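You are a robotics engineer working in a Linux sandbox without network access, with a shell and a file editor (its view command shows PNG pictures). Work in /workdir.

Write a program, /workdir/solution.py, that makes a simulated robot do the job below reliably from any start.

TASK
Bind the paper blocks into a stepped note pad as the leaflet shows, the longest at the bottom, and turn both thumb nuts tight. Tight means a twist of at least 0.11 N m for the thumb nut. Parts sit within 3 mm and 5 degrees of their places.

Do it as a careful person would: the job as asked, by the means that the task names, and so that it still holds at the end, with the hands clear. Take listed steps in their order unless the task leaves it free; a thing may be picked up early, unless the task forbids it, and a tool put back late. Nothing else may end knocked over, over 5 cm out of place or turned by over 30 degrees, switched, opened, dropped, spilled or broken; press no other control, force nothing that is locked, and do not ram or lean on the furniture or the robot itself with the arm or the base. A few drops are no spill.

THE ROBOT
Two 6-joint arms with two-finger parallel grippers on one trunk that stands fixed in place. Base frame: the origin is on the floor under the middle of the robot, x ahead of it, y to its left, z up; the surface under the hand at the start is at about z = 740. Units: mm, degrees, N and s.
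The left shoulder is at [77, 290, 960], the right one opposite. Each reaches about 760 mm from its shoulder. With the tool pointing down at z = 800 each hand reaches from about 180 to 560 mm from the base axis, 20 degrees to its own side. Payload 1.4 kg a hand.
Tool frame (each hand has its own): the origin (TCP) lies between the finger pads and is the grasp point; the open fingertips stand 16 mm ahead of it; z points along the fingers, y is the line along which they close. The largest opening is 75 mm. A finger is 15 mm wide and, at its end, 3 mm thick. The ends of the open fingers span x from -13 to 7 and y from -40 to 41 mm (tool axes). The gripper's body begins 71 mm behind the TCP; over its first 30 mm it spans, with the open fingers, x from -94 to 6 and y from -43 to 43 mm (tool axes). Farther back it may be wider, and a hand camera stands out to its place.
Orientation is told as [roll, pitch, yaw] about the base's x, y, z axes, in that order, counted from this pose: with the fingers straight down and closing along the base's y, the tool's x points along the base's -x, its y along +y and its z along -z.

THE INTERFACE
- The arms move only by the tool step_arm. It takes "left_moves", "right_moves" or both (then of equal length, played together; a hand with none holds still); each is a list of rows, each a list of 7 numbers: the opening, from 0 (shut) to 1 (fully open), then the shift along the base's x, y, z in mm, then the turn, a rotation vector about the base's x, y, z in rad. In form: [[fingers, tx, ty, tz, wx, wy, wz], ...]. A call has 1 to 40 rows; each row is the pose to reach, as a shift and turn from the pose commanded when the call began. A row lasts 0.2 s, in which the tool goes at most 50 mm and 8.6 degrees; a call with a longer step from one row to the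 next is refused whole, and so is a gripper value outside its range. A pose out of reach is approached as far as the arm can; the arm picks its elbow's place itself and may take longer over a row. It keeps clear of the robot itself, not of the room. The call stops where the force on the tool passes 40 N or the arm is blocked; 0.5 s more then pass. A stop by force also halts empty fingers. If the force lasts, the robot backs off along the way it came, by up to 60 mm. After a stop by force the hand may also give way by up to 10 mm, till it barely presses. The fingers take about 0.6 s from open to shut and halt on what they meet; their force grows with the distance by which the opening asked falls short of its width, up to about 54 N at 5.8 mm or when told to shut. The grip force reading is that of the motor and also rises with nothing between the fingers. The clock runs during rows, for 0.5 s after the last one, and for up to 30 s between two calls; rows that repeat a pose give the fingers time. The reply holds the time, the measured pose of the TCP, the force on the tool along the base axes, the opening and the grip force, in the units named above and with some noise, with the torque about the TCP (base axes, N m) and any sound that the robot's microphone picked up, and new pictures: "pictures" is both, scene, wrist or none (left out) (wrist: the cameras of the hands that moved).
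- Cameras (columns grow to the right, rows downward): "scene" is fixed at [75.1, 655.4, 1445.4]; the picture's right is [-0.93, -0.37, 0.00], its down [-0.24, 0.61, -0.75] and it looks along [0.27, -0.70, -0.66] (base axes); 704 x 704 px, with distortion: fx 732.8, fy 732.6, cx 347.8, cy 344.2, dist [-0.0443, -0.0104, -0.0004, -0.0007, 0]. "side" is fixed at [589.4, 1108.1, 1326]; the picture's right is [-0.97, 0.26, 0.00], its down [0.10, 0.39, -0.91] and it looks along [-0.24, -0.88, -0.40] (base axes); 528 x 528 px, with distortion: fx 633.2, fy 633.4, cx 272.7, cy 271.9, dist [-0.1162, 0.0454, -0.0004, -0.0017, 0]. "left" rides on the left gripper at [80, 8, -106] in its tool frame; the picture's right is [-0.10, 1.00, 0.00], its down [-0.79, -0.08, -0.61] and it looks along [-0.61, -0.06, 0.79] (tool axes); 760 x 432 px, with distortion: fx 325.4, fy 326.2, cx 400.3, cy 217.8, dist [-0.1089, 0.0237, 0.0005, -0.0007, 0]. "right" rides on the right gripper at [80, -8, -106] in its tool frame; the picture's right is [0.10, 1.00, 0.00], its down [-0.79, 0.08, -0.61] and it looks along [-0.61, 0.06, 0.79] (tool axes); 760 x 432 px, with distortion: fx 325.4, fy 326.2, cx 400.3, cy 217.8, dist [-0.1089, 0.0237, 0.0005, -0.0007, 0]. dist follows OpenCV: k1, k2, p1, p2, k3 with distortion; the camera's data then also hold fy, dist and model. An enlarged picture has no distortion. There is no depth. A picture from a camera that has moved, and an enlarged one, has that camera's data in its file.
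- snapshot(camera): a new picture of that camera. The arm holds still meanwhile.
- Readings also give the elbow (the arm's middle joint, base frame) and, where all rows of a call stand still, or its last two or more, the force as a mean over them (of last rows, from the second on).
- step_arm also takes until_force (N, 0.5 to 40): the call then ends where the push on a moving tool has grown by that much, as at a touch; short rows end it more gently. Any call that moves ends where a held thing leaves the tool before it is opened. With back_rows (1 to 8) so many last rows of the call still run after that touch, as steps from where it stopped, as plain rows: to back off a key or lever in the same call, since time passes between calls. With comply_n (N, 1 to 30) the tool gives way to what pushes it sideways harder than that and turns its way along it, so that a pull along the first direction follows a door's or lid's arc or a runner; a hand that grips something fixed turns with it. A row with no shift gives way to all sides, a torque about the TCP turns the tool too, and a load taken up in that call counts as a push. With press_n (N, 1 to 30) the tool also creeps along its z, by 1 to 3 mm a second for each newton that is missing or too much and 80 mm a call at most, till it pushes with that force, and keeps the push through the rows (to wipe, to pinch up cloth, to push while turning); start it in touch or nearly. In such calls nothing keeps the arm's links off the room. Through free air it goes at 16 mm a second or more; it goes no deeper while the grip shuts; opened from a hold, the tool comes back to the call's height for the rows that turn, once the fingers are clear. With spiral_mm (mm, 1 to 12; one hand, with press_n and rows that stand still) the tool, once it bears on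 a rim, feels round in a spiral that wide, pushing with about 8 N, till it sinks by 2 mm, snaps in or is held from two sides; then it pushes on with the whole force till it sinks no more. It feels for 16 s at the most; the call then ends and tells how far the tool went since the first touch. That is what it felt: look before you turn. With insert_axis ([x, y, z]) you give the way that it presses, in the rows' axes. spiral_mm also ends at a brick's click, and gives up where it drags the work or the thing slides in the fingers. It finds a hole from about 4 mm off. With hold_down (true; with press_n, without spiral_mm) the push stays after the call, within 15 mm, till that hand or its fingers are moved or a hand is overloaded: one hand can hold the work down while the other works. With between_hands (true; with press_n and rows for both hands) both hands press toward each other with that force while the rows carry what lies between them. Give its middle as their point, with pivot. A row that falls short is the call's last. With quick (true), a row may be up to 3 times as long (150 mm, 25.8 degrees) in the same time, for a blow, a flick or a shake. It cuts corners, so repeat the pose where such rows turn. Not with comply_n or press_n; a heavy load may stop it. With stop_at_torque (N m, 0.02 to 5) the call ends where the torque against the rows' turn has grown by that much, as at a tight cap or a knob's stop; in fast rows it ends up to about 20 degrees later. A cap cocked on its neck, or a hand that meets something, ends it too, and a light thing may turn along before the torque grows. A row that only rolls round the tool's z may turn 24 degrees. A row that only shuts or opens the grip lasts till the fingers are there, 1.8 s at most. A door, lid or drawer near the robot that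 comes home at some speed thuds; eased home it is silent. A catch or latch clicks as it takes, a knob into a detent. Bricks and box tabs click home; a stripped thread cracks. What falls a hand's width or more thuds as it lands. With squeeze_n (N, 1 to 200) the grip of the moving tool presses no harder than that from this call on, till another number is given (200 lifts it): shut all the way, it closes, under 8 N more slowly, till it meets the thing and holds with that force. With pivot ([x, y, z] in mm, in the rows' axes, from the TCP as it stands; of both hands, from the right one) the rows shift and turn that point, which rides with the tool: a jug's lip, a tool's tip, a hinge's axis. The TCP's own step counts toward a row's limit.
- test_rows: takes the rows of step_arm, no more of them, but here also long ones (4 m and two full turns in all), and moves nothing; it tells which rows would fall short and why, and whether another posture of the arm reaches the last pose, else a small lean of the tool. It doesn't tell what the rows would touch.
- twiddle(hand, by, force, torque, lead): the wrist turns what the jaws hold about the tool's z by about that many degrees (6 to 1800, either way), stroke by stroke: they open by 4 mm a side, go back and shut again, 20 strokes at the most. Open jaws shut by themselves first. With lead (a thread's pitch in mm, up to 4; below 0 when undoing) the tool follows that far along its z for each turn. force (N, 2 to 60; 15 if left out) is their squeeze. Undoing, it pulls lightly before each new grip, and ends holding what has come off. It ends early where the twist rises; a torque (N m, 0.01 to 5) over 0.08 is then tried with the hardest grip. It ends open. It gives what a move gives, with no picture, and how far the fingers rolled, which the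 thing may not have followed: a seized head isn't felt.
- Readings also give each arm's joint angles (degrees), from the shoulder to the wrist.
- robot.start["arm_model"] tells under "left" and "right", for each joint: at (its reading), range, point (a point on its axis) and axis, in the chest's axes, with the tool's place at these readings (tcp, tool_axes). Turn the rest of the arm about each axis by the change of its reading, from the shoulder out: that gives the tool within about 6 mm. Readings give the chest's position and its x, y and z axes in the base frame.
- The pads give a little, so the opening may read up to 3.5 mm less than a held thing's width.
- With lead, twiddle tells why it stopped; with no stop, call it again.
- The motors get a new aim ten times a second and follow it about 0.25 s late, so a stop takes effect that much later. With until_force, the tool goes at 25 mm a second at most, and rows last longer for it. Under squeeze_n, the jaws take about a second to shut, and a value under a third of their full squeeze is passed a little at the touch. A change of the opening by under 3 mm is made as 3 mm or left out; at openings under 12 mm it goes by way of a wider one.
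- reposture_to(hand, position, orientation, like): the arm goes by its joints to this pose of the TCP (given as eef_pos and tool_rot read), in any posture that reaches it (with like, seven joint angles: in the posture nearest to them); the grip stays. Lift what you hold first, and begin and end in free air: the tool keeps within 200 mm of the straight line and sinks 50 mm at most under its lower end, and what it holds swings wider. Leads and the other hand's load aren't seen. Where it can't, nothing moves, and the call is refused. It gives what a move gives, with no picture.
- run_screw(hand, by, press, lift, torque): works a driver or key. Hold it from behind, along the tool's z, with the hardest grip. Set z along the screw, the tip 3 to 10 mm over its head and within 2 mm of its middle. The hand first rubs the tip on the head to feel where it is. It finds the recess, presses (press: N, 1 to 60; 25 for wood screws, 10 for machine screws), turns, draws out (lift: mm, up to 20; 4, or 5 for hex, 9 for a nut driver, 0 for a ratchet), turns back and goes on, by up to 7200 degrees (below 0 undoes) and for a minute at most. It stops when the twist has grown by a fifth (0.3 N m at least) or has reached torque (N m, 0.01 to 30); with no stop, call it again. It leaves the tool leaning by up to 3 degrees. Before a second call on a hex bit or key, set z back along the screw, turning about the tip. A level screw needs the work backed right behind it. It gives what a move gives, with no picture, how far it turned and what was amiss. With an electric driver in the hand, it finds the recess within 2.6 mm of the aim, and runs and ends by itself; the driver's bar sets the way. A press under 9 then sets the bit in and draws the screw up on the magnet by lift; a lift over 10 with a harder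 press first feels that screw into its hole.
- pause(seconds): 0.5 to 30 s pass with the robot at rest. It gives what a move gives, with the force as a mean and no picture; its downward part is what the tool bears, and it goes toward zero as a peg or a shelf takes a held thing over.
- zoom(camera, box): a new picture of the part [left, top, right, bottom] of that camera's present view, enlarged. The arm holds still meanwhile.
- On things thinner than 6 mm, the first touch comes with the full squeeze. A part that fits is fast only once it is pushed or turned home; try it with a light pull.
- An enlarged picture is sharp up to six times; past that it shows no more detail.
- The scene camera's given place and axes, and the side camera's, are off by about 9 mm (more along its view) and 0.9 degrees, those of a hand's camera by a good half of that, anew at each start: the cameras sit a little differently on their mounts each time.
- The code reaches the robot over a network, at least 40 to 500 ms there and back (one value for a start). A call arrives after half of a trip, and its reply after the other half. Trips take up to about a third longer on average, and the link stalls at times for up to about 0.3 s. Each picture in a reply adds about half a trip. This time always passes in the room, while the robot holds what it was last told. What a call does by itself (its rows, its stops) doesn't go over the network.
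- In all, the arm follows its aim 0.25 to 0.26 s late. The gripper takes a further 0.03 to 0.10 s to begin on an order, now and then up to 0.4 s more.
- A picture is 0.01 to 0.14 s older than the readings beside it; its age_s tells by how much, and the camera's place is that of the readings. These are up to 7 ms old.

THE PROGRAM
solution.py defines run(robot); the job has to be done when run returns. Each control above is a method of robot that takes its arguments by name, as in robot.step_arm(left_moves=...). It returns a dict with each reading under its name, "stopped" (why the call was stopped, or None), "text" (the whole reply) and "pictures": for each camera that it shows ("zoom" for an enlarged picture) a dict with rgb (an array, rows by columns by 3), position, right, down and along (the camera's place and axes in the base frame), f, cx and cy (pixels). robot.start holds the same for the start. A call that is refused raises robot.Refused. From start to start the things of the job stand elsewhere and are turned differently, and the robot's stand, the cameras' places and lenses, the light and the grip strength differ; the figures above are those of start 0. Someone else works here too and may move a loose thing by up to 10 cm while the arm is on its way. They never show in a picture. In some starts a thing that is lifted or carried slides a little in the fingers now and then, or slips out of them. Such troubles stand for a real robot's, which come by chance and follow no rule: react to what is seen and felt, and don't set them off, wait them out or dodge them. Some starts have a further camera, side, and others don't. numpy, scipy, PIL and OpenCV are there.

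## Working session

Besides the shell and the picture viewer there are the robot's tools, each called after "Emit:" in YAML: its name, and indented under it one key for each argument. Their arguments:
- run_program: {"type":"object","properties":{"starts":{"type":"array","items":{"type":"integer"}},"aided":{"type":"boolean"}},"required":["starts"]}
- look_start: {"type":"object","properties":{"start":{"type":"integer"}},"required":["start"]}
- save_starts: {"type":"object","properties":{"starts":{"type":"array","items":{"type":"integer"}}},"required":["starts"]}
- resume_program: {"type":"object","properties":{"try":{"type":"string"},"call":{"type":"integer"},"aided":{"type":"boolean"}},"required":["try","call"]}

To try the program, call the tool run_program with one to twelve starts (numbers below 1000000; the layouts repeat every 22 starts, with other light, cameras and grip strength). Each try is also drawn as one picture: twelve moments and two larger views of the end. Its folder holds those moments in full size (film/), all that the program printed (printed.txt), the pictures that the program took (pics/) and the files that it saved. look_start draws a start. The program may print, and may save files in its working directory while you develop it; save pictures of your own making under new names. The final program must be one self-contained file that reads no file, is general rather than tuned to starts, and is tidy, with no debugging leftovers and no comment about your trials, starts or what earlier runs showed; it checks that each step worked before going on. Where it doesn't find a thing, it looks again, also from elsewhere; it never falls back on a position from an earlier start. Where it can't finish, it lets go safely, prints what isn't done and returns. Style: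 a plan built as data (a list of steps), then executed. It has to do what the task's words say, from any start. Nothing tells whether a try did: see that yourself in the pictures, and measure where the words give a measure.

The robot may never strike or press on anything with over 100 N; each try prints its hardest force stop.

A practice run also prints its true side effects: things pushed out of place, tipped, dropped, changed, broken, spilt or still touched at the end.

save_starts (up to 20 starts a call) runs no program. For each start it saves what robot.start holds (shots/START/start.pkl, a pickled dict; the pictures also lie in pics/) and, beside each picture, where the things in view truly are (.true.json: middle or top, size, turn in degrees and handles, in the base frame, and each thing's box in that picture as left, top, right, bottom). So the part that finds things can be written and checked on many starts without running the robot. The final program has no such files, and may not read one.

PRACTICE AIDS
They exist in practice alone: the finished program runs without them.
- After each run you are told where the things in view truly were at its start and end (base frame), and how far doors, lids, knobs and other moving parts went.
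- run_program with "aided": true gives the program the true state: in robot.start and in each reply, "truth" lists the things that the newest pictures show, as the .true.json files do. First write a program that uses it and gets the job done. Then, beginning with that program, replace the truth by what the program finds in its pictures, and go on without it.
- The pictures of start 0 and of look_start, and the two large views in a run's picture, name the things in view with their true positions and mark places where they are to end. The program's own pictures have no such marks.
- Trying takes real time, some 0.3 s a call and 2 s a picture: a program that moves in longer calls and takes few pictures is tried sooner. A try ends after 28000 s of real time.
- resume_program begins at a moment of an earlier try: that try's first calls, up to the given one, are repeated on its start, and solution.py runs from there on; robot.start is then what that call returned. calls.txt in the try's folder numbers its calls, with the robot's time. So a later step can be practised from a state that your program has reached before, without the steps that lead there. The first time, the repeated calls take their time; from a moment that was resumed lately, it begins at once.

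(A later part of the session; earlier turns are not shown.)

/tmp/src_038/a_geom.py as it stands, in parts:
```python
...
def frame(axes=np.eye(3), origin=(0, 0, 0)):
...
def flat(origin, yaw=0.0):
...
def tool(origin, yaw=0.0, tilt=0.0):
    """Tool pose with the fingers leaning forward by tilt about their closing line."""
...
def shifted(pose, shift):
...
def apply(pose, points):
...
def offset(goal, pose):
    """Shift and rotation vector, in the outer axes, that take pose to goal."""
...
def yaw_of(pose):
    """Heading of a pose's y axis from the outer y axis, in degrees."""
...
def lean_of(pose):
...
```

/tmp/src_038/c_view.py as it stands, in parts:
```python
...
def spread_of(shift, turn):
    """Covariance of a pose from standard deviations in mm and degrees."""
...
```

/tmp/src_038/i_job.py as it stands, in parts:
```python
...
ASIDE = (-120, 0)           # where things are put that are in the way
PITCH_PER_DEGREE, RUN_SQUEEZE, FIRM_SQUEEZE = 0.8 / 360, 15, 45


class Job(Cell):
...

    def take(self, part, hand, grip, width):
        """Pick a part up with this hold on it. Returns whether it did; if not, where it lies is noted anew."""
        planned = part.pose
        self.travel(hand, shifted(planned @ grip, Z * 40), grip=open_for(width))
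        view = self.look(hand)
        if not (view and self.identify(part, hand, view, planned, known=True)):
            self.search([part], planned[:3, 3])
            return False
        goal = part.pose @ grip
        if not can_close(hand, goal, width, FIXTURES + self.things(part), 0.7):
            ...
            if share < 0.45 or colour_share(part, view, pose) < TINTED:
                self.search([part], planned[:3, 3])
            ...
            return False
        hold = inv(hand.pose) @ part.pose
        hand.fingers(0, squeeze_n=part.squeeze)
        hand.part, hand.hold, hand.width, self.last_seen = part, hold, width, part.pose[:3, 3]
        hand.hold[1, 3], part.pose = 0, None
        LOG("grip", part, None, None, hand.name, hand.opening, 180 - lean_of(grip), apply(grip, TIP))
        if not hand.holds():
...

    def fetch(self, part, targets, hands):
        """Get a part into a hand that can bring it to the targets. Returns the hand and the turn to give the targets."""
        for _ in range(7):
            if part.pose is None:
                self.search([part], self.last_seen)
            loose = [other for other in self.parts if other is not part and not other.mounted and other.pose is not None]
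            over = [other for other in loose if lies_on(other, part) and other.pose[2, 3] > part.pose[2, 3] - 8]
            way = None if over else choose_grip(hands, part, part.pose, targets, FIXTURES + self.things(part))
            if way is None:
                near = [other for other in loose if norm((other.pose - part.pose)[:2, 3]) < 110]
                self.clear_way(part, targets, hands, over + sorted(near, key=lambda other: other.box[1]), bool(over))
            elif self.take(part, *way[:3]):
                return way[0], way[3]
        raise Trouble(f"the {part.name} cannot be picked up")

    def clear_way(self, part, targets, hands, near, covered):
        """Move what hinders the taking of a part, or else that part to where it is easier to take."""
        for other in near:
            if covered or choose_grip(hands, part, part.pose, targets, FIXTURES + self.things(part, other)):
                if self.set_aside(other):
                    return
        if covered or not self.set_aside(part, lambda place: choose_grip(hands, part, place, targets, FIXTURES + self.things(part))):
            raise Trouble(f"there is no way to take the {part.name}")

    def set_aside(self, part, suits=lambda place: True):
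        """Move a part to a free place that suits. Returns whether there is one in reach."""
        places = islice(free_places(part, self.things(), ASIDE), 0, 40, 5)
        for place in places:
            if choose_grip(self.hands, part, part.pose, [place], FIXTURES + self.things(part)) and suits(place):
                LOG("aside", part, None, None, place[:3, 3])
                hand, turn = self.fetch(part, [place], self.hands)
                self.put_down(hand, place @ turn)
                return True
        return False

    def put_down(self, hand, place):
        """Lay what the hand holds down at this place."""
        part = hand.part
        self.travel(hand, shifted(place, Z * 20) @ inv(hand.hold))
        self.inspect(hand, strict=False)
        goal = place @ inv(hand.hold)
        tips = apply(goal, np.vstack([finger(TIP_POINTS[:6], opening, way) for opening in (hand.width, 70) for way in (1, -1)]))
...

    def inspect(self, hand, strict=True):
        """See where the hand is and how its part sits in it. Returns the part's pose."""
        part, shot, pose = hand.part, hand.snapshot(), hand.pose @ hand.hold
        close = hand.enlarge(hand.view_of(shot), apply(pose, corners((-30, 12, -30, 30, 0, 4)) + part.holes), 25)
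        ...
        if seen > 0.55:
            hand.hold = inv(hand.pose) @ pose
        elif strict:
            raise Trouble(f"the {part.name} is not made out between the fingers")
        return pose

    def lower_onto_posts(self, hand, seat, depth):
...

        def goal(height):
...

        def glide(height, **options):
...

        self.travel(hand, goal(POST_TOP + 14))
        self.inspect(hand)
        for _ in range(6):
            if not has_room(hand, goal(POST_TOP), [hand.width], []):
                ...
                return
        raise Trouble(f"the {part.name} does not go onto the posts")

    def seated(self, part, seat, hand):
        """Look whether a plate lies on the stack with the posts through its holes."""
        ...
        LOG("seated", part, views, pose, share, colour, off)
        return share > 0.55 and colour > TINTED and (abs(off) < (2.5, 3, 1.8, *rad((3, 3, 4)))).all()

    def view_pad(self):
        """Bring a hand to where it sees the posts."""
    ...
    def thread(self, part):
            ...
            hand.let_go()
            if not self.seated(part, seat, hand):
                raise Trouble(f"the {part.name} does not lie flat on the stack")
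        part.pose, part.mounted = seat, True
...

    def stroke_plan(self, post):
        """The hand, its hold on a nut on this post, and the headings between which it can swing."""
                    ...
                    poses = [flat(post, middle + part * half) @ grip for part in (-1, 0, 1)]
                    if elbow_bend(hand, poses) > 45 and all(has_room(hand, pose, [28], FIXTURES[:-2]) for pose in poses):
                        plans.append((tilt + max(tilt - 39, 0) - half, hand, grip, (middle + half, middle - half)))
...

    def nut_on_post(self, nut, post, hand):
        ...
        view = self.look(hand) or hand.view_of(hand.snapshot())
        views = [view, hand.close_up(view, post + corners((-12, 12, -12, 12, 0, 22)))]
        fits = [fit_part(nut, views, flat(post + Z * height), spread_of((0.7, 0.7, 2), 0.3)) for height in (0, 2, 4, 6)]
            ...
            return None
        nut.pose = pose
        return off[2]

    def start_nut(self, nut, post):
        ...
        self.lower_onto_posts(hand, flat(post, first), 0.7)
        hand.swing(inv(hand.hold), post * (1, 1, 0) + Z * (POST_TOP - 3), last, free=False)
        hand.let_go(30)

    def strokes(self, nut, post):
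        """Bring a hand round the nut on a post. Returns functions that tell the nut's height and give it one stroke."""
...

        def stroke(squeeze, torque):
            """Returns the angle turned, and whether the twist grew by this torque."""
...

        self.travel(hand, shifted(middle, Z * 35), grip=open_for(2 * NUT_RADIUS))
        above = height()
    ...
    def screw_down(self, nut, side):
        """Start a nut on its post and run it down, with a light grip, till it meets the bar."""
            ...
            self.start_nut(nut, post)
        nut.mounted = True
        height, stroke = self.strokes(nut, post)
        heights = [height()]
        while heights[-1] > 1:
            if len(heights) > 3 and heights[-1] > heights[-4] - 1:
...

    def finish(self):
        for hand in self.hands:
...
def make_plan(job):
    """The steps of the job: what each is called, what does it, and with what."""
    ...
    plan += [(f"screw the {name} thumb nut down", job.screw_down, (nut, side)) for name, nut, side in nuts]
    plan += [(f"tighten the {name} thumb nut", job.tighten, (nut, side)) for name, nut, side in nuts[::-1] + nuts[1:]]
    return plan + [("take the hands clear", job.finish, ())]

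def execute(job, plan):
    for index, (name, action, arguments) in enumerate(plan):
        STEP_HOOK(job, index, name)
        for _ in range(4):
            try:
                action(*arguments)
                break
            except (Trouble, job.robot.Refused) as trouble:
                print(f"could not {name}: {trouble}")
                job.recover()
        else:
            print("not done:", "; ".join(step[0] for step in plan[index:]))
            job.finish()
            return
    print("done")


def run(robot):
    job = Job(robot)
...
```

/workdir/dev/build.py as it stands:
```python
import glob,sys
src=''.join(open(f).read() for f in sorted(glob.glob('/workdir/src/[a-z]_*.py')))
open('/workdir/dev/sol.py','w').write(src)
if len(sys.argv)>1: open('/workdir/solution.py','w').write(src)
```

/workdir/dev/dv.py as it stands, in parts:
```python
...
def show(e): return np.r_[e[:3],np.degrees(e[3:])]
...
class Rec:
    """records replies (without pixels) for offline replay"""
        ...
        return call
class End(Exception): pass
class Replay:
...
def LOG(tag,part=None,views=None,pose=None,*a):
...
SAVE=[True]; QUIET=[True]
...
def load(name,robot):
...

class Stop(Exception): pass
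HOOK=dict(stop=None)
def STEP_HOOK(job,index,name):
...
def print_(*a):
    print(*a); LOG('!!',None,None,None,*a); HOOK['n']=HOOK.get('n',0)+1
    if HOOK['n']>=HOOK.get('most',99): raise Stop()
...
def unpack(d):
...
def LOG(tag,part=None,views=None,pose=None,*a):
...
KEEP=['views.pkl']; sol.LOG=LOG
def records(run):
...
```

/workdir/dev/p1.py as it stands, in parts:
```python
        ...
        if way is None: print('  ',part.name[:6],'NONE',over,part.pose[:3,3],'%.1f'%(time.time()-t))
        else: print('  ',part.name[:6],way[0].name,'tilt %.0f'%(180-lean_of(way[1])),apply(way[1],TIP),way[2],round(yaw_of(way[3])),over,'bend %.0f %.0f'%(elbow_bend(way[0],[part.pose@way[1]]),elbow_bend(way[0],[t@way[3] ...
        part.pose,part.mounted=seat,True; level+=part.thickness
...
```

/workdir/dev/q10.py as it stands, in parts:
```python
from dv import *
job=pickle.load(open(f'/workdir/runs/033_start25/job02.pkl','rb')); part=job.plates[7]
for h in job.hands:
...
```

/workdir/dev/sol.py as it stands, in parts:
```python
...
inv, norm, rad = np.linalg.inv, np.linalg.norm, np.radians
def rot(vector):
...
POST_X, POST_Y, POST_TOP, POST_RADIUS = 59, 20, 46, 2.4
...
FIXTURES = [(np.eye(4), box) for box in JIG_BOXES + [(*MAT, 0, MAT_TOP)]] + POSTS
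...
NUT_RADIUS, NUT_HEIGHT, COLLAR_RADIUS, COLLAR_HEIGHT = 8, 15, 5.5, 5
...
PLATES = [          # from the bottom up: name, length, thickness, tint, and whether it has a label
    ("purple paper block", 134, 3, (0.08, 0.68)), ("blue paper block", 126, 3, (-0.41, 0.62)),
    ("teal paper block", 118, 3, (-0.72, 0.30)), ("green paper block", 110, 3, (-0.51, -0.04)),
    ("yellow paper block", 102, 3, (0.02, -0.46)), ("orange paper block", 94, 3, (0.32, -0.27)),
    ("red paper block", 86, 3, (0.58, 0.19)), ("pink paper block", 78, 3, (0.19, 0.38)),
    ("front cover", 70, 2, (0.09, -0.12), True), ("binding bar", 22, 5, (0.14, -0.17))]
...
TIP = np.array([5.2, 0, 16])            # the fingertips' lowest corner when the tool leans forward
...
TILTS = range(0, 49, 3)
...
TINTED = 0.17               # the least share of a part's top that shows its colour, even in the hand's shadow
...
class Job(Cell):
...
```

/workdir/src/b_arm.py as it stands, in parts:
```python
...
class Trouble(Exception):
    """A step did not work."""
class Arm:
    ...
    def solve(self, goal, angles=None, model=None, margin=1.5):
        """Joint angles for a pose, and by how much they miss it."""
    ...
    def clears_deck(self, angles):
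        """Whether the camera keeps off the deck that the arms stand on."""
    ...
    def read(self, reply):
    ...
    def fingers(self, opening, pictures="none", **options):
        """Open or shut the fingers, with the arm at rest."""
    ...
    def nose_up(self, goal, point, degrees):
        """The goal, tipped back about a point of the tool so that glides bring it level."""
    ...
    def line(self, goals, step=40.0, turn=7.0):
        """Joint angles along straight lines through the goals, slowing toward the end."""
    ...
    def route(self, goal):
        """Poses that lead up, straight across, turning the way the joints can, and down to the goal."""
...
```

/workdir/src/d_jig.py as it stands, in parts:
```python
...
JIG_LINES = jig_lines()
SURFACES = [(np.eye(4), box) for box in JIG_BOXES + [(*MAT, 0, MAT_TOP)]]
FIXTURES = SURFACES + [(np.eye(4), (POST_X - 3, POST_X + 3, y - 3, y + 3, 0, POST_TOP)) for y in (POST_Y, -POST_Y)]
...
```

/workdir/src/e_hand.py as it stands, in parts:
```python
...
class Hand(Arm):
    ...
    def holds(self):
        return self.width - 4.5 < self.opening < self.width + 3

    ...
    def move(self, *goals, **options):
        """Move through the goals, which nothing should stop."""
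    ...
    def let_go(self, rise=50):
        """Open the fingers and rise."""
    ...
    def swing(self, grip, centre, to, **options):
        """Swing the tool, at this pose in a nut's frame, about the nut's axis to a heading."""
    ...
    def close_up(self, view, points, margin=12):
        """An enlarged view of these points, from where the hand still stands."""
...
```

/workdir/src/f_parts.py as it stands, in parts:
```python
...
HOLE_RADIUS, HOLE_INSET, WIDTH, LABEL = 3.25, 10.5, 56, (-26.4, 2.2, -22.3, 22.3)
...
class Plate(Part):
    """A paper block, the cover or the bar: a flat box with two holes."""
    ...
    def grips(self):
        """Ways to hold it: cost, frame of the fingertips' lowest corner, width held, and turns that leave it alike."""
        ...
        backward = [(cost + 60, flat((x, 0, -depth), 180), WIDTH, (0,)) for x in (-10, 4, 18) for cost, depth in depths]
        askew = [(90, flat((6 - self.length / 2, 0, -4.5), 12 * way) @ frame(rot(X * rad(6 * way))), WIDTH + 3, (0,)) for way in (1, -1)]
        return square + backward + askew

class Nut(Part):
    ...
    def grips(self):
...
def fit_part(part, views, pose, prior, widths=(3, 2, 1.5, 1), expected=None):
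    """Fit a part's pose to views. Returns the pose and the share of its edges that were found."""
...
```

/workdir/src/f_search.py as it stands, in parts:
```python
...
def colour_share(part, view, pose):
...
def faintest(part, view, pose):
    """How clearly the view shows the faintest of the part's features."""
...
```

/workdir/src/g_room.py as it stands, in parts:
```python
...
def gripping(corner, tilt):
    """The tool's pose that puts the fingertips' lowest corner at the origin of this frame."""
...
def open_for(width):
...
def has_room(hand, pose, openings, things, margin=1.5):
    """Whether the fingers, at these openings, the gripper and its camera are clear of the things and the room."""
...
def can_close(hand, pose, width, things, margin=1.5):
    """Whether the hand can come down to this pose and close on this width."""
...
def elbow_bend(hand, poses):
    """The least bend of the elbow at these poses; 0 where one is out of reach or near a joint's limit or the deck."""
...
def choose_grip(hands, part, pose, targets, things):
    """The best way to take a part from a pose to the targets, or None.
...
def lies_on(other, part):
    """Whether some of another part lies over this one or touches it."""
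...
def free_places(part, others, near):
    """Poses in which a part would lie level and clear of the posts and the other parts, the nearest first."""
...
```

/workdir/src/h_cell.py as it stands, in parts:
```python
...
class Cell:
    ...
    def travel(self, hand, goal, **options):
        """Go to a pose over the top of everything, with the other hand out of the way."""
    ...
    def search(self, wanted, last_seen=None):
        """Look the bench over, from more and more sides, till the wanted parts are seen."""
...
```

```bash
cd /workdir; python3 - <<'EOF'
import re
p='src/i_job.py'; s=open(p).read()
def rep(a,b):
    global s
    assert s.count(a)==1,(s.count(a),a)
    s=s.replace(a,b)
def cut(start,end,new):
    global s
    i=s.index(start); j=s.index(end,i)
    s=s[:i]+new+s[j:]

rep('''PITCH_PER_DEGREE, RUN_SQUEEZE, FIRM_SQUEEZE = 0.8 / 360, 15, 45
''','''PITCH_PER_DEGREE = 0.8 / 360
RUN_SQUEEZE, FIRM_SQUEEZE = 15, 55      # the firm grip slips round a nut at about 0.2 N m
RESISTING, TIGHT, JAMMED = 0.2, 0.15, 0.45      # torques, as read, at which a stroke ends
''')
rep('''        hold = inv(hand.pose) @ part.pose
        hand.fingers(0, squeeze_n=part.squeeze)
        hand.part, hand.hold, hand.width, self.last_seen = part, hold, width, part.pose[:3, 3]
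        hand.hold[1, 3], part.pose = 0, None
''','''        hold = inv(hand.pose) @ part.pose
        hand.fingers(0, squeeze_n=part.squeeze)
        hand.part, hand.hold, hand.width = part, shifted(hold, -Y * apply(hold @ grip, TIP)[1]), width
        self.lose_sight_of(part)
''')
rep('''    def take(self, part, hand, grip, width):
''','''    def lose_sight_of(self, part):
        self.last_seen, part.pose, part.mounted = part.pose[:3, 3], None, False

    def attempt(self, name, action, *arguments):
        """Returns whether the action went through, and tells why if it did not."""
        try:
            action(*arguments)
        except Exception as trouble:
            print(f"could not {name}: {trouble}")
            return False
        return True

    def take(self, part, hand, grip, width):
''')
cut('''    def fetch(self''','''    def put_down(self''','''    def fetch(self, part, targets, hands):
        """Get a part into a hand that can bring it to the targets. Returns the hand and the turn to give the targets."""
        for _ in range(7):
            if part.pose is None:
                self.search([part], self.last_seen)
            near = [other for other in self.parts if other is not part and not other.mounted and other.pose is not None
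                    and norm((other.pose - part.pose)[:2, 3]) < 150]
            over = [other for other in near if lies_on(other, part) and other.pose[2, 3] > part.pose[2, 3] - 8]
            way = None if over else choose_grip(hands, part, part.pose, targets, FIXTURES + self.things(part))
            if way is None:
                if not self.clear_way(part, targets, hands, over, near):
                    self.lose_sight_of(part)
                    raise Trouble(f"there is no way to take the {part.name}")
            elif self.take(part, *way[:3]):
                return way[0], way[3]
        raise Trouble(f"the {part.name} cannot be picked up")

    def clear_way(self, part, targets, hands, over, near):
        """Move what hinders the taking of a part, or else that part to where it is easier to take."""
        def can_take(pose, *but):
            return choose_grip(hands, part, pose, targets, FIXTURES + self.things(part, *but))

        if over:
            return any(self.set_aside(other) for other in sorted(over, key=lambda other: -other.pose[2, 3]))
        near = sorted(near, key=lambda other: other.box[1]) if can_take(part.pose, *near) else []
        return any(can_take(part.pose, other) and self.set_aside(other) for other in near) or self.set_aside(part, can_take)

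    def places_for(self, hand, part, grip, width, near):
        """Free places, the nearest first, where a hand with this hold on a part can lay it down."""
        things = FIXTURES + self.things(part)
        return (place for place in free_places(part, self.things(), near)
                if can_close(hand, shifted(place @ grip, Z * 6), width, things) and elbow_bend(hand, [place @ grip]) > 35)

    def set_aside(self, part, suits=None):
        """Move a part to a free place that suits, or from where it can be taken again. Returns whether there is a way to."""
        def can_lift(pose, hands=self.hands):
            return choose_grip(hands, part, pose, [], FIXTURES + self.things(part))

        for hand, grip, width, _ in filter(None, (can_lift(part.pose, [hand]) for hand in self.hands)):
            for place in filter(suits or can_lift, islice(self.places_for(hand, part, grip, width, ASIDE), 0, 60, 4)):
                LOG("aside", part, None, None, hand.name, place[:3, 3], yaw_of(place))
                if self.take(part, hand, grip, width):
                    self.put_down(hand, place)
                return True
        return False

''')
rep('''        self.inspect(hand, strict=False)
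''','''        self.inspect(hand)
''')
rep('''    def inspect(self, hand, strict=True):
        """See where the hand is and how its part sits in it. Returns the part's pose."""
''','''    def inspect(self, hand):
        """See where the hand is and how its part sits in it. Returns whether the part was made out."""
''')
rep('''            hand.hold = inv(hand.pose) @ pose
        elif strict:
            raise Trouble(f"the {part.name} is not made out between the fingers")
        return pose
''','''            hand.hold = inv(hand.pose) @ pose
        return seen > 0.55
''')
cut('''        self.travel(hand, goal(POST_TOP + 14))''','''        raise Trouble(f"the {part.name} does not go onto''','''        for height in (14, 28, 42):
            self.travel(hand, goal(POST_TOP + height))
            if self.inspect(hand):
                break
        else:
            raise Trouble(f"the {part.name} is not made out between the fingers")
        for _ in range(6):
            if not has_room(hand, goal(POST_TOP), [hand.width], []):
                break
            hand.move(hand.nose_up(goal(POST_TOP + 13), apply(hand.hold, part.holes), 1.8))
            glide(7, step=1.2)
            self.inspect(hand)
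            glide(2.5)
            for beyond in (3, 5):
                glide(-depth - beyond, free=False)
                seen, off = self.inspect(hand), apply(hand.pose @ hand.hold, part.holes) - spot
                if not seen or off[2] > POST_TOP - 0.7 or norm(off[:2]) > 3:
                    break
                if off[2] < POST_TOP - depth:
                    return
''')
rep('(abs(off) < (2.5, 3, 1.8, *rad((3, 3, 4)))).all()','(abs(off) < (3.5, 3.5, 2.5, *rad((4, 4, 4)))).all()')
rep('''            if not self.seated(part, seat, hand):
''','''            if not (self.seated(part, seat, hand) or self.seated(part, seat, self.view_pad())):
''')
rep('FIXTURES[:-2]','SURFACES')
cut('''        views = [view, hand.close_up(view, post +''','''        nut.pose = pose
''','''        fits = [fit_part(nut, [view], flat(post + Z * height), spread_of((0.7, 0.7, 2), 0.3)) for height in (0, 2, 4, 6)]
        pose, share = max(fits, key=lambda fit: fit[1])
        off = pose[:3, 3] - post
        LOG("nut", nut, [view], pose, share, colour_share(nut, view, pose), faintest(nut, view, pose), off)
        if share < 0.55 or faintest(nut, view, pose) < 0.25 or norm(off[:2]) > 3:
            return None
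''')
rep('''        hand.swing(inv(hand.hold), post * (1, 1, 0)''','''        nut.mounted = True
        hand.swing(inv(hand.hold), post * (1, 1, 0)''')
cut('''        def stroke(squeeze, torque):''','''        self.travel(hand, shifted(middle, Z * 35)''','''        def stroke(squeeze, torque, most=180):
            """Returns the angle turned, and whether the twist grew by this torque."""
            centre, spare = np.r_[post[:2], nut.pose[2, 3]], max(first - last - most, 0) / 2
            hand.swing(grip, centre, first - spare)
            hand.fingers(0, squeeze_n=squeeze)
            gripped = abs(hand.opening - 2 * NUT_RADIUS) < 3
            stopped = gripped and hand.swing(grip, centre, last + spare, free=False, stop_at_torque=torque) or ""
            turned = first - spare - yaw_of(hand.pose @ inv(grip))
            LOG("stroke", None, None, None, squeeze, torque, hand.opening, turned, hand.reply[hand.name + "_torque"][2],
                apply(hand.pose @ inv(grip), np.zeros(3)) - centre, bool(stopped), hand)
            hand.fingers(open_for(2 * NUT_RADIUS))
            if not gripped or stopped and "torque" not in stopped and "left the tool" not in stopped:
                raise Trouble(stopped or "the fingers miss the thumb nut")
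            nut.pose[2, 3] = max(centre[2] - PITCH_PER_DEGREE * turned, post[2])
            return turned, "torque" in stopped

''')
cut('''        while heights[-1] > 1:''','''    def finish(self):''','''        while heights[-1] > 1 and (len(heights) < 4 or heights[-1] < heights[-4] - 1):
            turned = 0
            while turned < min(1, heights[-1] - 0.3) / PITCH_PER_DEGREE:
                turned += max(stroke(RUN_SQUEEZE, JAMMED)[0], 30)
            heights.append(height())
        if heights[-1] > 2:
            raise Trouble("the thumb nut does not run down its post")

    def tighten(self, nut, side):
        """Turn a nut with a firm grip till it resists, and on till the fingers slip round it."""
        if not nut.mounted:
            self.screw_down(nut, side)
        height, stroke = self.strokes(nut, np.array([POST_X, side * POST_Y, self.level]))
        slips = 0
        for _ in range(12):
            if slips < 2 and stroke(FIRM_SQUEEZE, RESISTING)[1]:
                stroke(FIRM_SQUEEZE, JAMMED, 50)
                slips += 1
        if not stroke(FIRM_SQUEEZE, TIGHT)[1] or height() > 2:
            raise Trouble("the thumb nut is not tight on the bar")

    def recover(self):
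        """After a mishap: lay down whatever is held, unless it is on the thread, and open the fingers."""
        for hand in self.hands:
            part = hand.part
            if part and not part.mounted:
                for place in islice(self.places_for(hand, part, inv(hand.hold), hand.width, hand.pose[:2, 3] - (60, 0)), 0, 30, 10):
                    if not (hand.part and hand.holds()) or self.attempt(f"lay the {part.name} down", self.put_down, hand, place):
                        break
            if hand.part or hand.grip == 0:
                self.last_seen = hand.pose[:3, 3]
                hand.let_go()

''')
rep('''in nuts[::-1] + nuts[1:]]''','''in nuts[::-1]]''')
cut('''def execute(job, plan):''','''def run(robot):''','''def execute(job, plan):
    """Do the steps in order, each with a few tries."""
    for index, (name, action, arguments) in enumerate(plan):
        STEP_HOOK(job, index, name)
        for _ in range(4):
            if job.attempt(name, action, *arguments):
                break
            job.attempt("free the hands", job.recover)
        else:
            job.attempt("take the hands clear", job.finish)
            print("not done:", "; ".join(step[0] for step in plan[index:]))
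            return
    print("done")


''')
open(p,'w').write(s)

p='dev/dv.py'; s=open(p).read()
rep('class Stop(Exception)','class Stop(BaseException)')
rep('class End(Exception)','class End(BaseException)')
rep('''    print(*a); LOG('!!',None,None,None,*a)''','''    e=sys.exc_info()[1]
    if e is not None and not isinstance(e,Trouble):
        import traceback; print(traceback.format_exc())
    print(*a); LOG('!!',None,None,None,*a)''')
open(p,'w').write(s)
EOF
grep -h "^stopped" runs/038_start*/log.txt | cut -c1-90 | sed 's/[0-9.-]\+/N/g' | sort | uniq -c | sort -rn | head; python3 dev/build.py; cd dev; python3 -c "import dv"
```

```text
     79 stopped   stopped in row N (right hand): the torque grew by the amount asked; the commande
     54 stopped   stopped in row N (left hand): the torque grew by the amount asked; the commanded
      8 stopped   stopped in row N (right hand): the held thing left the tool; the commanded pose
      4 stopped   stopped in row N (left hand): the torque grew by the amount asked; the commande
      1 stopped   stopped in row N (left hand): the held thing left the tool; the commanded pose 
```

```bash
cd /workdir/dev; cat > u1.py <<'EOF'
from dv import *
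SAVE[0]=False; KEEP[0]=None; sol.LOG=lambda *a:None
from multiprocessing import Pool
def test(part,views,seat):
    pose, _ = fit_part(part, views, seat, spread_of((1.5, 1.5, 0.2), (0.2, 0.2, 1.5)), (4, 3, 2, 1.5, 1))
    pose, share = fit_part(part, views, pose, spread_of(1.5, 1.5))
    return share,colour_share(part, views[0], pose),show(offset(pose, seat))
def one(r):
    d,n,tag,name,vs,pose,a=r
    k=[x[0] for x in PLATES].index(name); views=[unpack(v) for v in vs]; out=[]
    for j in (k,k+1):
        if j>=len(PLATES): continue
        part=Plate(*PLATES[j]); level=8+sum(x[2] for x in PLATES[:j])
        out.append((j-k,part.name[:6],d,*test(part,views,flat(np.array([POST_X,0,level])-part.holes))))
    return out
R=[r for r in records('038') if r[2]=='seated']
res=sum(Pool(8).map(one,R),[])
for kind in (0,1):
  for nm in [p[0][:6] for p in PLATES]:
    x=[r for r in res if r[0]==kind and r[1]==nm]
    if not x: continue
    sh=np.array([r[3] for r in x]); co=np.array([r[4] for r in x]); of=np.array([r[5] for r in x])
    ok=(sh>.55)&(co>TINTED)&(abs(of)<(3.5,3.5,2.5,4,4,4)).all(1)
    print(kind,nm,len(x),'ok',ok.sum(),'share %.2f-%.2f col %.2f-%.2f'%(sh.min(),sh.max(),co.min(),co.max()),'|off|',abs(of).max(0) if kind==0 else abs(of).min(0))
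EOF
nproc; time python3 u1.py
```

```text
2
0 purple 12 ok 12 share 0.69-0.81 col 0.78-0.91 |off| [1.07 1.29 0.72 0.34 0.73 1.28]
0 blue p 12 ok 12 share 0.74-0.82 col 0.79-0.87 |off| [1.15 0.98 1.5  0.34 1.12 0.48]
0 teal p 13 ok 13 share 0.73-0.83 col 0.75-0.88 |off| [2.6  0.78 2.05 0.21 0.77 0.29]
0 green  11 ok 11 share 0.70-0.82 col 0.50-0.79 |off| [0.89 1.41 1.12 0.83 0.79 0.58]
0 yellow 12 ok 12 share 0.65-0.83 col 0.73-0.90 |off| [0.98 0.79 0.3  0.25 0.86 0.59]
0 orange 11 ok 11 share 0.75-0.83 col 0.63-0.85 |off| [1.01 0.87 0.53 0.25 0.49 0.56]
0 red pa 11 ok 11 share 0.77-0.82 col 0.61-0.86 |off| [0.77 1.61 0.52 0.12 0.82 0.48]
0 pink p 11 ok 11 share 0.71-0.81 col 0.36-0.58 |off| [0.81 0.79 0.33 0.18 0.47 1.07]
0 front  11 ok 11 share 0.71-0.80 col 0.51-0.84 |off| [1.19 0.78 1.31 0.37 1.44 0.67]
0 bindin 10 ok 10 share 0.65-0.76 col 0.65-0.91 |off| [1.18 0.92 0.64 0.97 3.29 1.15]
1 blue p 12 ok 0 share 0.54-0.79 col 0.00-0.00 |off| [0.15 0.02 0.   0.   0.02 0.  ]
1 teal p 12 ok 0 share 0.53-0.74 col 0.00-0.01 |off| [0.12 0.01 0.   0.   0.08 0.03]
1 green  13 ok 0 share 0.53-0.75 col 0.01-0.03 |off| [0.05 0.08 0.18 0.03 0.04 0.03]
1 yellow 11 ok 0 share 0.50-0.70 col 0.00-0.02 |off| [0.21 0.01 0.42 0.07 0.11 0.  ]
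1 orange 12 ok 0 share 0.39-0.71 col 0.00-0.01 |off| [0.12 0.18 0.26 0.01 0.1  0.06]
1 red pa 11 ok 0 share 0.43-0.69 col 0.00-0.00 |off| [0.09 0.04 0.31 0.07 0.05 0.02]
1 pink p 11 ok 0 share 0.45-0.67 col 0.00-0.02 |off| [0.08 0.11 0.42 0.02 0.16 0.05]
1 front  11 ok 0 share 0.48-0.62 col 0.00-0.01 |off| [0.   0.   1.71 0.01 0.46 0.01]
1 bindin 11 ok 0 share 0.38-0.52 col 0.40-0.49 |off| [0.25 0.   0.33 0.01 0.23 0.03]
real	0m11.258s
user	0m19.366s
sys	0m1.923s
```

```bash
cd /workdir; sed -i 's/return share > 0.55 and colour > TINTED and (abs(off)/return share > 0.58 and colour > TINTED and (abs(off)/' src/i_job.py; python3 dev/build.py; cd dev; cat > p2.py <<'EOF'
from dv import *
SAVE[0]=False; KEEP[0]=None; QUIET[0]=False
def routeok(hand,a,b):
    hand.motors=hand.solve(a,hand.rest)[0]; hand.side*=0
    try:
        path=hand.line(hand.route(b)); 
        bad=[k for k,q in enumerate(path) if not hand.clears_deck(q)]
        return 'deck%s'%bad if bad else ''
    except Trouble as e: return 'ROUTE!'
for d in sorted(sum([glob.glob('/workdir/runs/%s*'%a) for a in sys.argv[1:]],[]),key=lambda d:int(d.split('start')[-1])):
    st=int(d.split('start')[-1]); f=d+'/job02.pkl'
    if not os.path.exists(f): continue
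    job=load(f,None); print('start',st,'layout',st%22)
    def take(part,hand,grip,width):
        print('     take',part.name[:6],hand.name,'tilt %.0f'%(180-lean_of(grip)),apply(grip,TIP),'yaw %.0f'%yaw_of(grip),width,'at',part.pose[:3,3],'bend %.0f'%elbow_bend(hand,[part.pose@grip]),routeok(hand,hand.to_job @ tool((250, 20 + 320 * hand.way, 970)),shifted(part.pose@grip,Z*40)))
        hand.part=part; hand.hold=inv(grip); hand.frm=part.pose@grip; part.pose=None; return True
    def put_down(hand,place):
        print('     put',routeok(hand,hand.frm,shifted(place,Z*20)@inv(hand.hold))); hand.part.pose=place; hand.part=None
    job.take,job.put_down=take,put_down
    level=8
    for part in job.plates:
        t=time.time()
        seat = flat(np.array([POST_X, 0, level]) - part.holes)
        tg=[seat, shifted(seat, Z * (POST_TOP + 12 - level))]
        try:
            hand,turn=job.fetch(part,tg,job.hands); r=routeok(hand,hand.frm,tg[1]@turn@inv(hand.hold)); hand.part=None
            if r or time.time()-t>3: print('  ',r,'%.1f s'%(time.time()-t))
        except Trouble as e: print('   !!!',e,'%.1f s'%(time.time()-t))
        part.pose,part.mounted=seat,True; level+=part.thickness
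    job.level=level
    for nut,side in zip(job.nuts,(1,-1)):
        t=time.time(); post=np.array([POST_X,side*POST_Y,level]); hand,grip,ends=job.stroke_plan(post)
        first, last = np.mean(ends) + 12, np.mean(ends) - 25
        print('   nut',hand.name,'%.0f'%(180-lean_of(grip)),np.round(ends))
        try:
            hand,turn=job.fetch(nut,[flat(post, first), flat(post, last), flat(post + Z * 20, first)],[hand]); r=routeok(hand,hand.frm,flat(post + Z * 20, first)@turn@inv(hand.hold)); hand.part=None
            if r or time.time()-t>3: print('  ',r,'%.1f s'%(time.time()-t))
        except Trouble as e: print('   !!!',e,'%.1f s'%(time.time()-t))
        nut.pose,nut.mounted=flat(post),True
EOF
time python3 p2.py 033_start25 033_start31 033_start32
```

```text
start 25 layout 3
     take purple right tilt 12 [-4.   0.  -4.5] yaw -0 56 at [ 28.44 103.68  13.93] bend 60 
     take blue p right tilt 12 [-4.   0.  -4.5] yaw -0 56 at [  32.48 -185.41   13.98] bend 119 
     take teal p right tilt 12 [-4.   0.  -4.5] yaw -0 56 at [  36.64 -105.09   13.9 ] bend 109 
     take green  right tilt 36 [-4.   0.  -4.5] yaw -0 56 at [ 40.76 186.39  13.95] bend 49 
    3.5 s
     take yellow right tilt 12 [-4.   0.  -4.5] yaw -0 56 at [  58.5  -268.4    13.97] bend 116 
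     take orange right tilt 12 [-4.   0.  -4.5] yaw -0 56 at [-109.46  105.42   13.89] bend 90 
     take red pa right tilt 0 [-4.   0.  -1.5] yaw -0 56 at [-104.73 -186.37   13.95] bend 140 
    3.4 s
   !!! there is no way to take the pink paper block 51.0 s
     take front  right tilt 12 [-8.   0.  -4.5] yaw -0 56 at [-97.5  186.35  13.91] bend 55 
     take bindin right tilt 12 [-2.5  0.   0.7] yaw -0 56 at [-95.5  -52.39   0.77] bend 129 
   nut right 24 [ 93. -17.]
     take thumb  right tilt 12 [-2.   0.   5.5] yaw -0 16 at [-177.77  -60.05    0.85] bend 141 
   nut right 24 [ 89. -21.]
     take thumb  right tilt 12 [-2.   0.   5.5] yaw -0 16 at [-133.87   29.31    0.85] bend 115 
start 31 layout 9
     take purple left tilt 12 [-28.    0.   -4.5] yaw -0 56 at [ 28.55 104.67  13.95] bend 75 
     take blue p right tilt 36 [12.   0.  -4.5] yaw -0 56 at [  33.06 -184.62   13.94] bend 99 
     take teal p right tilt 33 [-4.   0.  -4.5] yaw -0 56 at [  37.39 -105.     13.96] bend 85 
     take green  left tilt 18 [-4.   0.  -4.5] yaw -0 56 at [ 41.32 187.13  13.97] bend 78 
     take yellow right tilt 36 [ 4.   0.  -4.5] yaw -0 56 at [  44.77 -267.65   13.95] bend 107 
     take orange left tilt 18 [-12.    0.   -4.5] yaw -0 56 at [-107.77  104.44   13.96] bend 121 
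     take red pa left tilt 27 [-4.   0.  -4.5] yaw -0 56 at [-102.03 -194.64   13.99] bend 52 
     take pink p left tilt 21 [-8.   0.  -4.5] yaw -0 56 at [ 56.16 269.31  14.04] bend 81 
     take front  left tilt 21 [-12.    0.   -4.5] yaw -0 56 at [-96.05 185.79  13.98] bend 128 
aside  bindin right [-160.    60.     0.8] 60.00
     take bindin right tilt 12 [-0.   3.   0.7] yaw -90 22 at [   7.63 -226.65   11.45] bend 106 
     put 
     take bindin left tilt 30 [-2.5  0.   0.7] yaw -0 56 at [-160.     60.      0.85] bend 115 
    13.2 s
   nut left 30 [ 31. -79.]
     take thumb  left tilt 27 [-2.   0.   5.5] yaw -0 16 at [-164.59  -12.43    0.85] bend 122 
    4.0 s
   nut left 36 [ 27. -83.]
     take thumb  left tilt 30 [-2.   0.   5.5] yaw -0 16 at [-108.31   23.57    0.85] bend 121 
    4.5 s
start 32 layout 10
     take purple left tilt 27 [-28.    0.   -4.5] yaw -0 56 at [ 29.2  104.57  13.97] bend 77 
     take blue p right tilt 30 [-20.    0.   -4.5] yaw -0 56 at [  26.49 -189.21   13.97] bend 93 
     take teal p right tilt 33 [-8.   0.  -4.5] yaw -0 56 at [  37.29 -104.64   13.96] bend 79 
    3.1 s
     take green  left tilt 33 [-12.    0.   -4.5] yaw -0 56 at [ 41.46 187.36  13.96] bend 88 
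     take yellow right tilt 33 [-16.    0.   -4.5] yaw -0 56 at [  45.3  -268.51   13.97] bend 97 
     take orange left tilt 36 [-4.   0.  -4.5] yaw -0 56 at [-106.29  105.23   14.02] bend 122 
     take red pa right tilt 36 [-8.   0.  -4.5] yaw -0 56 at [-103.48 -186.24   13.98] bend 133 
     take pink p left tilt 36 [-12.    0.   -4.5] yaw -0 56 at [ 57.44 269.64  13.96] bend 91 
    3.3 s
     take front  left tilt 36 [-16.    0.   -4.5] yaw -0 56 at [-94.19 186.3   13.99] bend 131 
aside  bindin right [-120.     0.     0.8] -0.00
     take bindin right tilt 9 [-2.5  0.   0.7] yaw -0 56 at [ -41.33 -381.46   -0.02] bend 85 
     put 
     take bindin right tilt 36 [-2.5  0.   0.7] yaw -0 56 at [-120.      0.      0.85] bend 102 
    18.9 s
   nut left 42 [ 12. -68.]
     take thumb  left tilt 36 [-2.   0.   5.5] yaw -0 16 at [-158.24  -44.75    0.85] bend 100 
    7.8 s
   nut right 42 [ 66. -14.]
     take thumb  right tilt 36 [-2.   0.   5.5] yaw -0 16 at [-184.39 -101.62    0.85] bend 136 
    6.6 s
real	2m30.919s
user	2m30.902s
sys	0m0.072s
```

```bash
cd /workdir/dev; cat > u2.py <<'EOF'
from dv import *
SAVE[0]=False; KEEP[0]=None; QUIET[0]=False
job=load('/workdir/runs/033_start25/job02.pkl',None)
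part=job.plates[7]; print(part.pose, [h.name for h in job.hands], inv(job.hands[0].to_job)[:3,3], yaw_of(inv(job.hands[0].to_job)))
print('base', apply(inv(job.hands[0].to_job),part.pose[:3,3]))
for p in job.plates[:7]: p.pose=None
things=FIXTURES+job.things(part)
level=8+21; seat = flat(np.array([POST_X, 0, level]) - part.holes); tg=[seat, shifted(seat, Z * (POST_TOP + 12 - level))]
for cost,corner,width,turns in part.grips():
  for tilt in TILTS:
    grip=gripping(corner,tilt)
    b=[round(elbow_bend(h,[part.pose@grip,shifted(part.pose@grip,Z*45)])) for h in job.hands]
    if max(b)>0: print(cost,corner[:3,3],round(yaw_of(corner)),tilt,b,can_close(job.hands[0],part.pose@grip,width,things),[round(elbow_bend(h,[t@grip for t in tg])) for h in job.hands])
EOF
python3 u2.py | head -70
```

```text
[[  1.    -0.     0.    54.45]
 [  0.     1.     0.   266.76]
 [ -0.    -0.     1.    13.95]
 [  0.     0.     0.     1.  ]] ['left', 'right'] [ 452.96 -320.62  740.  ] -44.0
base [ 677.44 -166.55  753.95]
90 [-33.    0.   -4.5] 12 39 [0, 22] False [0, 130]
90 [-33.    0.   -4.5] 12 42 [0, 35] False [0, 133]
90 [-33.    0.   -4.5] 12 45 [0, 43] False [0, 135]
90 [-33.    0.   -4.5] 12 48 [0, 49] False [0, 138]
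```

View /workdir/runs/033_start25/pics/000_scene.png

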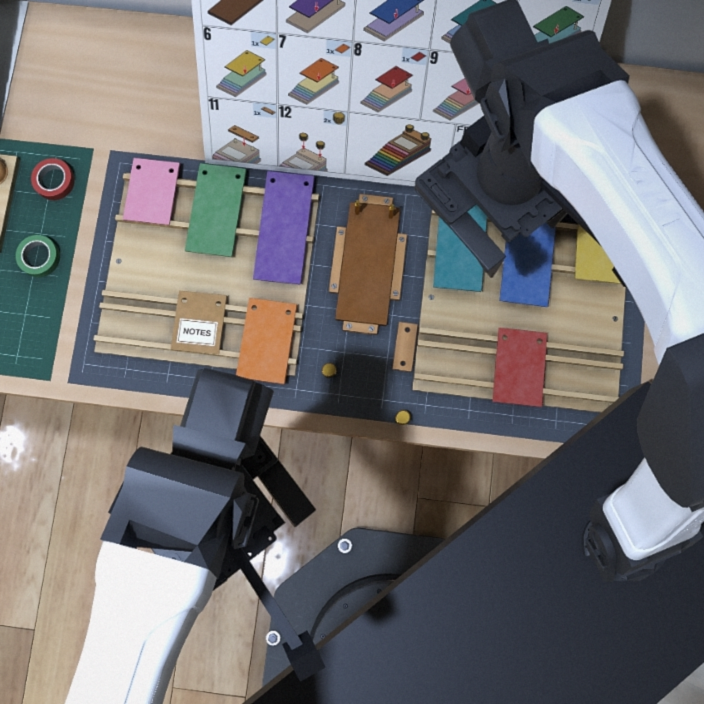

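```bash
cd /workdir/dev; cat > u2.py <<'EOF'
from dv import *
SAVE[0]=False; KEEP[0]=None; QUIET[0]=False
job=load('/workdir/runs/033_start25/job02.pkl',None)
part=job.plates[7]
for p in job.plates[:7]: p.pose=None
things=FIXTURES+job.things(part)
h=job.hands[1]
for yaw in (0,8,12,16,20,24):
 for roll in (0,3,6):
  for x in (-33,-28,-22,-16,-10):
   for depth in (4.5,1.5,-0.6):
    if roll*0.5>depth+1: continue
    out=[]
    for tilt in (36,42,48,54):
      grip=gripping(flat((x,0,-depth),yaw)@frame(rot(X*rad(roll))),tilt)
      w=56/np.cos(rad(yaw))+8*np.sin(rad(yaw))
      if not can_close(h,part.pose@grip,w,things): continue
      b=round(elbow_bend(h,[part.pose@grip,shifted(part.pose@grip,Z*45)]))
      if b>20: out.append((tilt,b))
    if out: print(yaw,roll,x,depth,out)
EOF
time python3 u2.py | head -90
```

```text
8 3 -22 4.5 [(48, 25)]
8 3 -22 1.5 [(48, 24)]
12 0 -33 -0.6 [(48, 30)]
12 0 -28 -0.6 [(48, 27)]
12 0 -22 1.5 [(48, 24)]
12 0 -22 -0.6 [(48, 23)]
12 3 -22 1.5 [(48, 37)]
12 3 -16 1.5 [(48, 35)]
12 3 -10 1.5 [(48, 32)]
12 6 -22 4.5 [(42, 30)]
12 6 -16 4.5 [(42, 26)]
16 0 -33 1.5 [(48, 41)]
16 0 -33 -0.6 [(48, 40)]
16 0 -28 -0.6 [(48, 39)]
16 0 -22 -0.6 [(48, 37)]
16 0 -16 1.5 [(48, 35)]
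16 0 -16 -0.6 [(48, 34)]
16 0 -10 1.5 [(48, 32)]
16 0 -10 -0.6 [(48, 32)]
16 3 -33 4.5 [(42, 32)]
16 3 -33 1.5 [(42, 31), (48, 48)]
16 3 -22 1.5 [(42, 24), (48, 45)]
16 3 -16 1.5 [(48, 43)]
16 3 -10 1.5 [(48, 41)]
16 6 -33 4.5 [(42, 42)]
16 6 -16 4.5 [(42, 35)]
16 6 -10 4.5 [(42, 32)]
20 0 -33 4.5 [(42, 28)]
20 0 -33 1.5 [(42, 28), (48, 47)]
20 0 -33 -0.6 [(42, 27), (48, 47)]
20 0 -28 -0.6 [(42, 23), (48, 46)]
20 0 -22 -0.6 [(48, 44)]
20 0 -16 1.5 [(48, 43)]
20 0 -16 -0.6 [(48, 42)]
20 0 -10 1.5 [(48, 41)]
20 0 -10 -0.6 [(48, 40)]
20 3 -33 4.5 [(42, 39)]
20 3 -33 1.5 [(42, 39), (48, 53)]
20 3 -16 1.5 [(42, 31), (48, 49)]
20 3 -10 4.5 [(42, 27)]
20 3 -10 1.5 [(42, 27), (48, 47)]
20 6 -33 4.5 [(36, 25), (42, 46)]
20 6 -16 4.5 [(42, 40)]
20 6 -10 4.5 [(42, 38)]
24 0 -33 4.5 [(42, 37)]
24 0 -33 1.5 [(42, 36), (48, 53)]
24 0 -33 -0.6 [(42, 36), (48, 53)]
24 0 -28 1.5 [(42, 34), (48, 52)]
24 0 -28 -0.6 [(42, 34), (48, 51)]
24 0 -22 -0.6 [(42, 31), (48, 50)]
24 0 -16 -0.6 [(42, 27), (48, 48)]
24 0 -10 4.5 [(42, 23)]
24 0 -10 1.5 [(42, 22), (48, 47)]
24 0 -10 -0.6 [(42, 21), (48, 47)]
24 3 -33 4.5 [(42, 44)]
24 3 -33 1.5 [(42, 44), (48, 57)]
24 3 -28 4.5 [(42, 42)]
24 3 -28 1.5 [(42, 42), (48, 56)]
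24 3 -22 1.5 [(42, 40), (48, 55)]
24 3 -16 1.5 [(42, 37), (48, 53)]
24 3 -10 4.5 [(42, 35)]
24 3 -10 1.5 [(42, 35), (48, 52)]
24 6 -33 4.5 [(36, 31), (42, 50)]
24 6 -28 4.5 [(36, 28), (42, 48)]
real	0m5.445s
user	0m5.586s
sys	0m0.036s
```

```bash
cd /workdir; python3 - <<'EOF'
def edit(p,*pairs):
    s=open(p).read()
    for a,b in pairs:
        assert s.count(a)==1,(s.count(a),a); s=s.replace(a,b)
    open(p,'w').write(s)
edit('src/f_parts.py',('''        askew = [(90, flat((6 - self.length / 2, 0, -4.5), 12 * way) @ frame(rot(X * rad(6 * way))), WIDTH + 3, (0,)) for way in (1, -1)]
''','''        askew = [(cost + 70, flat((x, 0, -depth), 16 * way) @ frame(rot(X * rad(3 * way))), WIDTH + 4, (0,))
                 for x in (-16, -28) for cost, depth in depths[:2] for way in (1, -1)]
'''))
edit('src/e_hand.py',('return self.width - 4.5 < self.opening < self.width + 3','return -6.5 < self.opening - self.width < 4.5'))
EOF
cat > dev/ed.py <<'EOF'
def edit(p,*pairs):
    p='/workdir/src/'+p; s=open(p).read()
    for a,b in pairs:
        assert s.count(a)==1,(s.count(a),a); s=s.replace(a,b)
    open(p,'w').write(s)
def cut(p,start,end,new):
    p='/workdir/src/'+p; s=open(p).read()
    assert s.count(start)==1,(s.count(start),start)
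    i=s.index(start); j=s.index(end,i)
    open(p,'w').write(s[:i]+new+s[j:])
EOF
python3 dev/build.py; cat > solution.py <<'EOF'
import sys; sys.path.insert(0,'/workdir/dev')
from dv import *
def run(robot):
    HOOK.update(stop=None,most=3)
    job=Job(Rec(robot)); plan=make_plan(job)
    try: execute(job,plan[:2]+[plan[9]]+plan[-1:])
    except Stop: pass
EOF
```

```text
(no output)
```

Emit:
run_program:
  starts: [47,69]

```text
start 47: the program ran to its end; ended at 250 s after 138 calls; force stops 0; side effects: none; picture: runs/039_start47/film.png
truly, at the start (base frame, mm): purple paper block middle [555.0, -254.0, 755.0], turned -134.0 degrees; blue paper block middle [354.0, -460.0, 755.0], turned -136.0 degrees; teal paper block middle [414.0, -407.0, 755.0], turned -134.0 degrees; green paper block middle [623.0, -203.0, 755.0], turned -136.0 degrees; yellow paper block middle [313.0, -537.0, 755.0], turned -134.0 degrees; orange paper block middle [459.0, -156.0, 755.0], turned -136.0 degrees; red paper block middle [256.0, -364.0, 755.0], turned -134.0 degrees; pink paper block middle [689.0, -157.0, 755.0], turned -135.0 degrees; front cover middle [525.0, -107.0, 755.0], turned -134.0 degrees; binding bar middle [357.0, -278.0, 742.0], turned 134.0 degrees; thumb nut middle [388.0, -191.0, 747.0], turned 49.0 degrees; thumb nut middle [294.0, -224.0, 747.0], turned -163.0 degrees; back board middle [462.0, -306.0, 763.0], turned -135.0 degrees; leaflet middle [602.0, -446.0, 873.0], turned -135.0 degrees
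truly, at the end (base frame, mm): purple paper block middle [555.0, -254.0, 755.0], turned -134.0 degrees; blue paper block middle [354.0, -460.0, 755.0], turned -136.0 degrees; teal paper block middle [414.0, -407.0, 755.0], turned -134.0 degrees; green paper block middle [623.0, -203.0, 755.0], turned -136.0 degrees; yellow paper block middle [313.0, -537.0, 755.0], turned -134.0 degrees; orange paper block middle [459.0, -156.0, 755.0], turned -136.0 degrees; red paper block middle [256.0, -364.0, 755.0], turned -134.0 degrees; pink paper block middle [483.0, -327.0, 749.0], turned -135.0 degrees; front cover middle [525.0, -107.0, 755.0], turned -134.0 degrees; binding bar middle [357.0, -278.0, 742.0], turned 134.0 degrees; thumb nut middle [388.0, -191.0, 747.0], turned 49.0 degrees; thumb nut middle [294.0, -224.0, 747.0], turned -163.0 degrees; back board middle [461.0, -306.0, 763.0], turned -135.0 degrees; leaflet middle [602.0, -446.0, 873.0], turned -135.0 degrees
could not put the pink paper block on the posts: the pink paper block does not lie flat on the stack
done

start 69: the program ran to its end; ended at 272 s after 129 calls; force stops 0; side effects: none; picture: runs/039_start69/film.png
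truly, at the start (base frame, mm): purple paper block middle [555.0, -254.0, 755.0], turned -134.0 degrees; blue paper block middle [354.0, -460.0, 755.0], turned -136.0 degrees; teal paper block middle [414.0, -407.0, 755.0], turned -134.0 degrees; green paper block middle [623.0, -203.0, 755.0], turned -136.0 degrees; yellow paper block middle [313.0, -537.0, 755.0], turned -134.0 degrees; orange paper block middle [459.0, -156.0, 755.0], turned -136.0 degrees; red paper block middle [256.0, -364.0, 755.0], turned -134.0 degrees; pink paper block middle [689.0, -157.0, 755.0], turned -135.0 degrees; front cover middle [525.0, -107.0, 755.0], turned -134.0 degrees; binding bar middle [357.0, -278.0, 742.0], turned 134.0 degrees; thumb nut middle [388.0, -191.0, 747.0], turned 49.0 degrees; thumb nut middle [294.0, -224.0, 747.0], turned -163.0 degrees; back board middle [462.0, -306.0, 763.0], turned -135.0 degrees; leaflet middle [602.0, -446.0, 873.0], turned -135.0 degrees
truly, at the end (base frame, mm): purple paper block middle [555.0, -254.0, 755.0], turned -134.0 degrees; blue paper block middle [354.0, -460.0, 755.0], turned -136.0 degrees; teal paper block middle [414.0, -407.0, 755.0], turned -134.0 degrees; green paper block middle [623.0, -203.0, 755.0], turned -136.0 degrees; yellow paper block middle [313.0, -537.0, 755.0], turned -134.0 degrees; orange paper block middle [459.0, -156.0, 755.0], turned -136.0 degrees; red paper block middle [256.0, -364.0, 755.0], turned -134.0 degrees; pink paper block middle [482.0, -328.0, 749.0], turned -135.0 degrees; front cover middle [525.0, -107.0, 755.0], turned -134.0 degrees; binding bar middle [357.0, -278.0, 742.0], turned 134.0 degrees; thumb nut middle [388.0, -191.0, 747.0], turned 49.0 degrees; thumb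 nut middle [294.0, -224.0, 747.0], turned -163.0 degrees; back board middle [461.0, -306.0, 763.0], turned -135.0 degrees; leaflet middle [602.0, -446.0, 873.0], turned -135.0 degrees
could not put the pink paper block on the posts: the pink paper block does not lie flat on the stack
done
```

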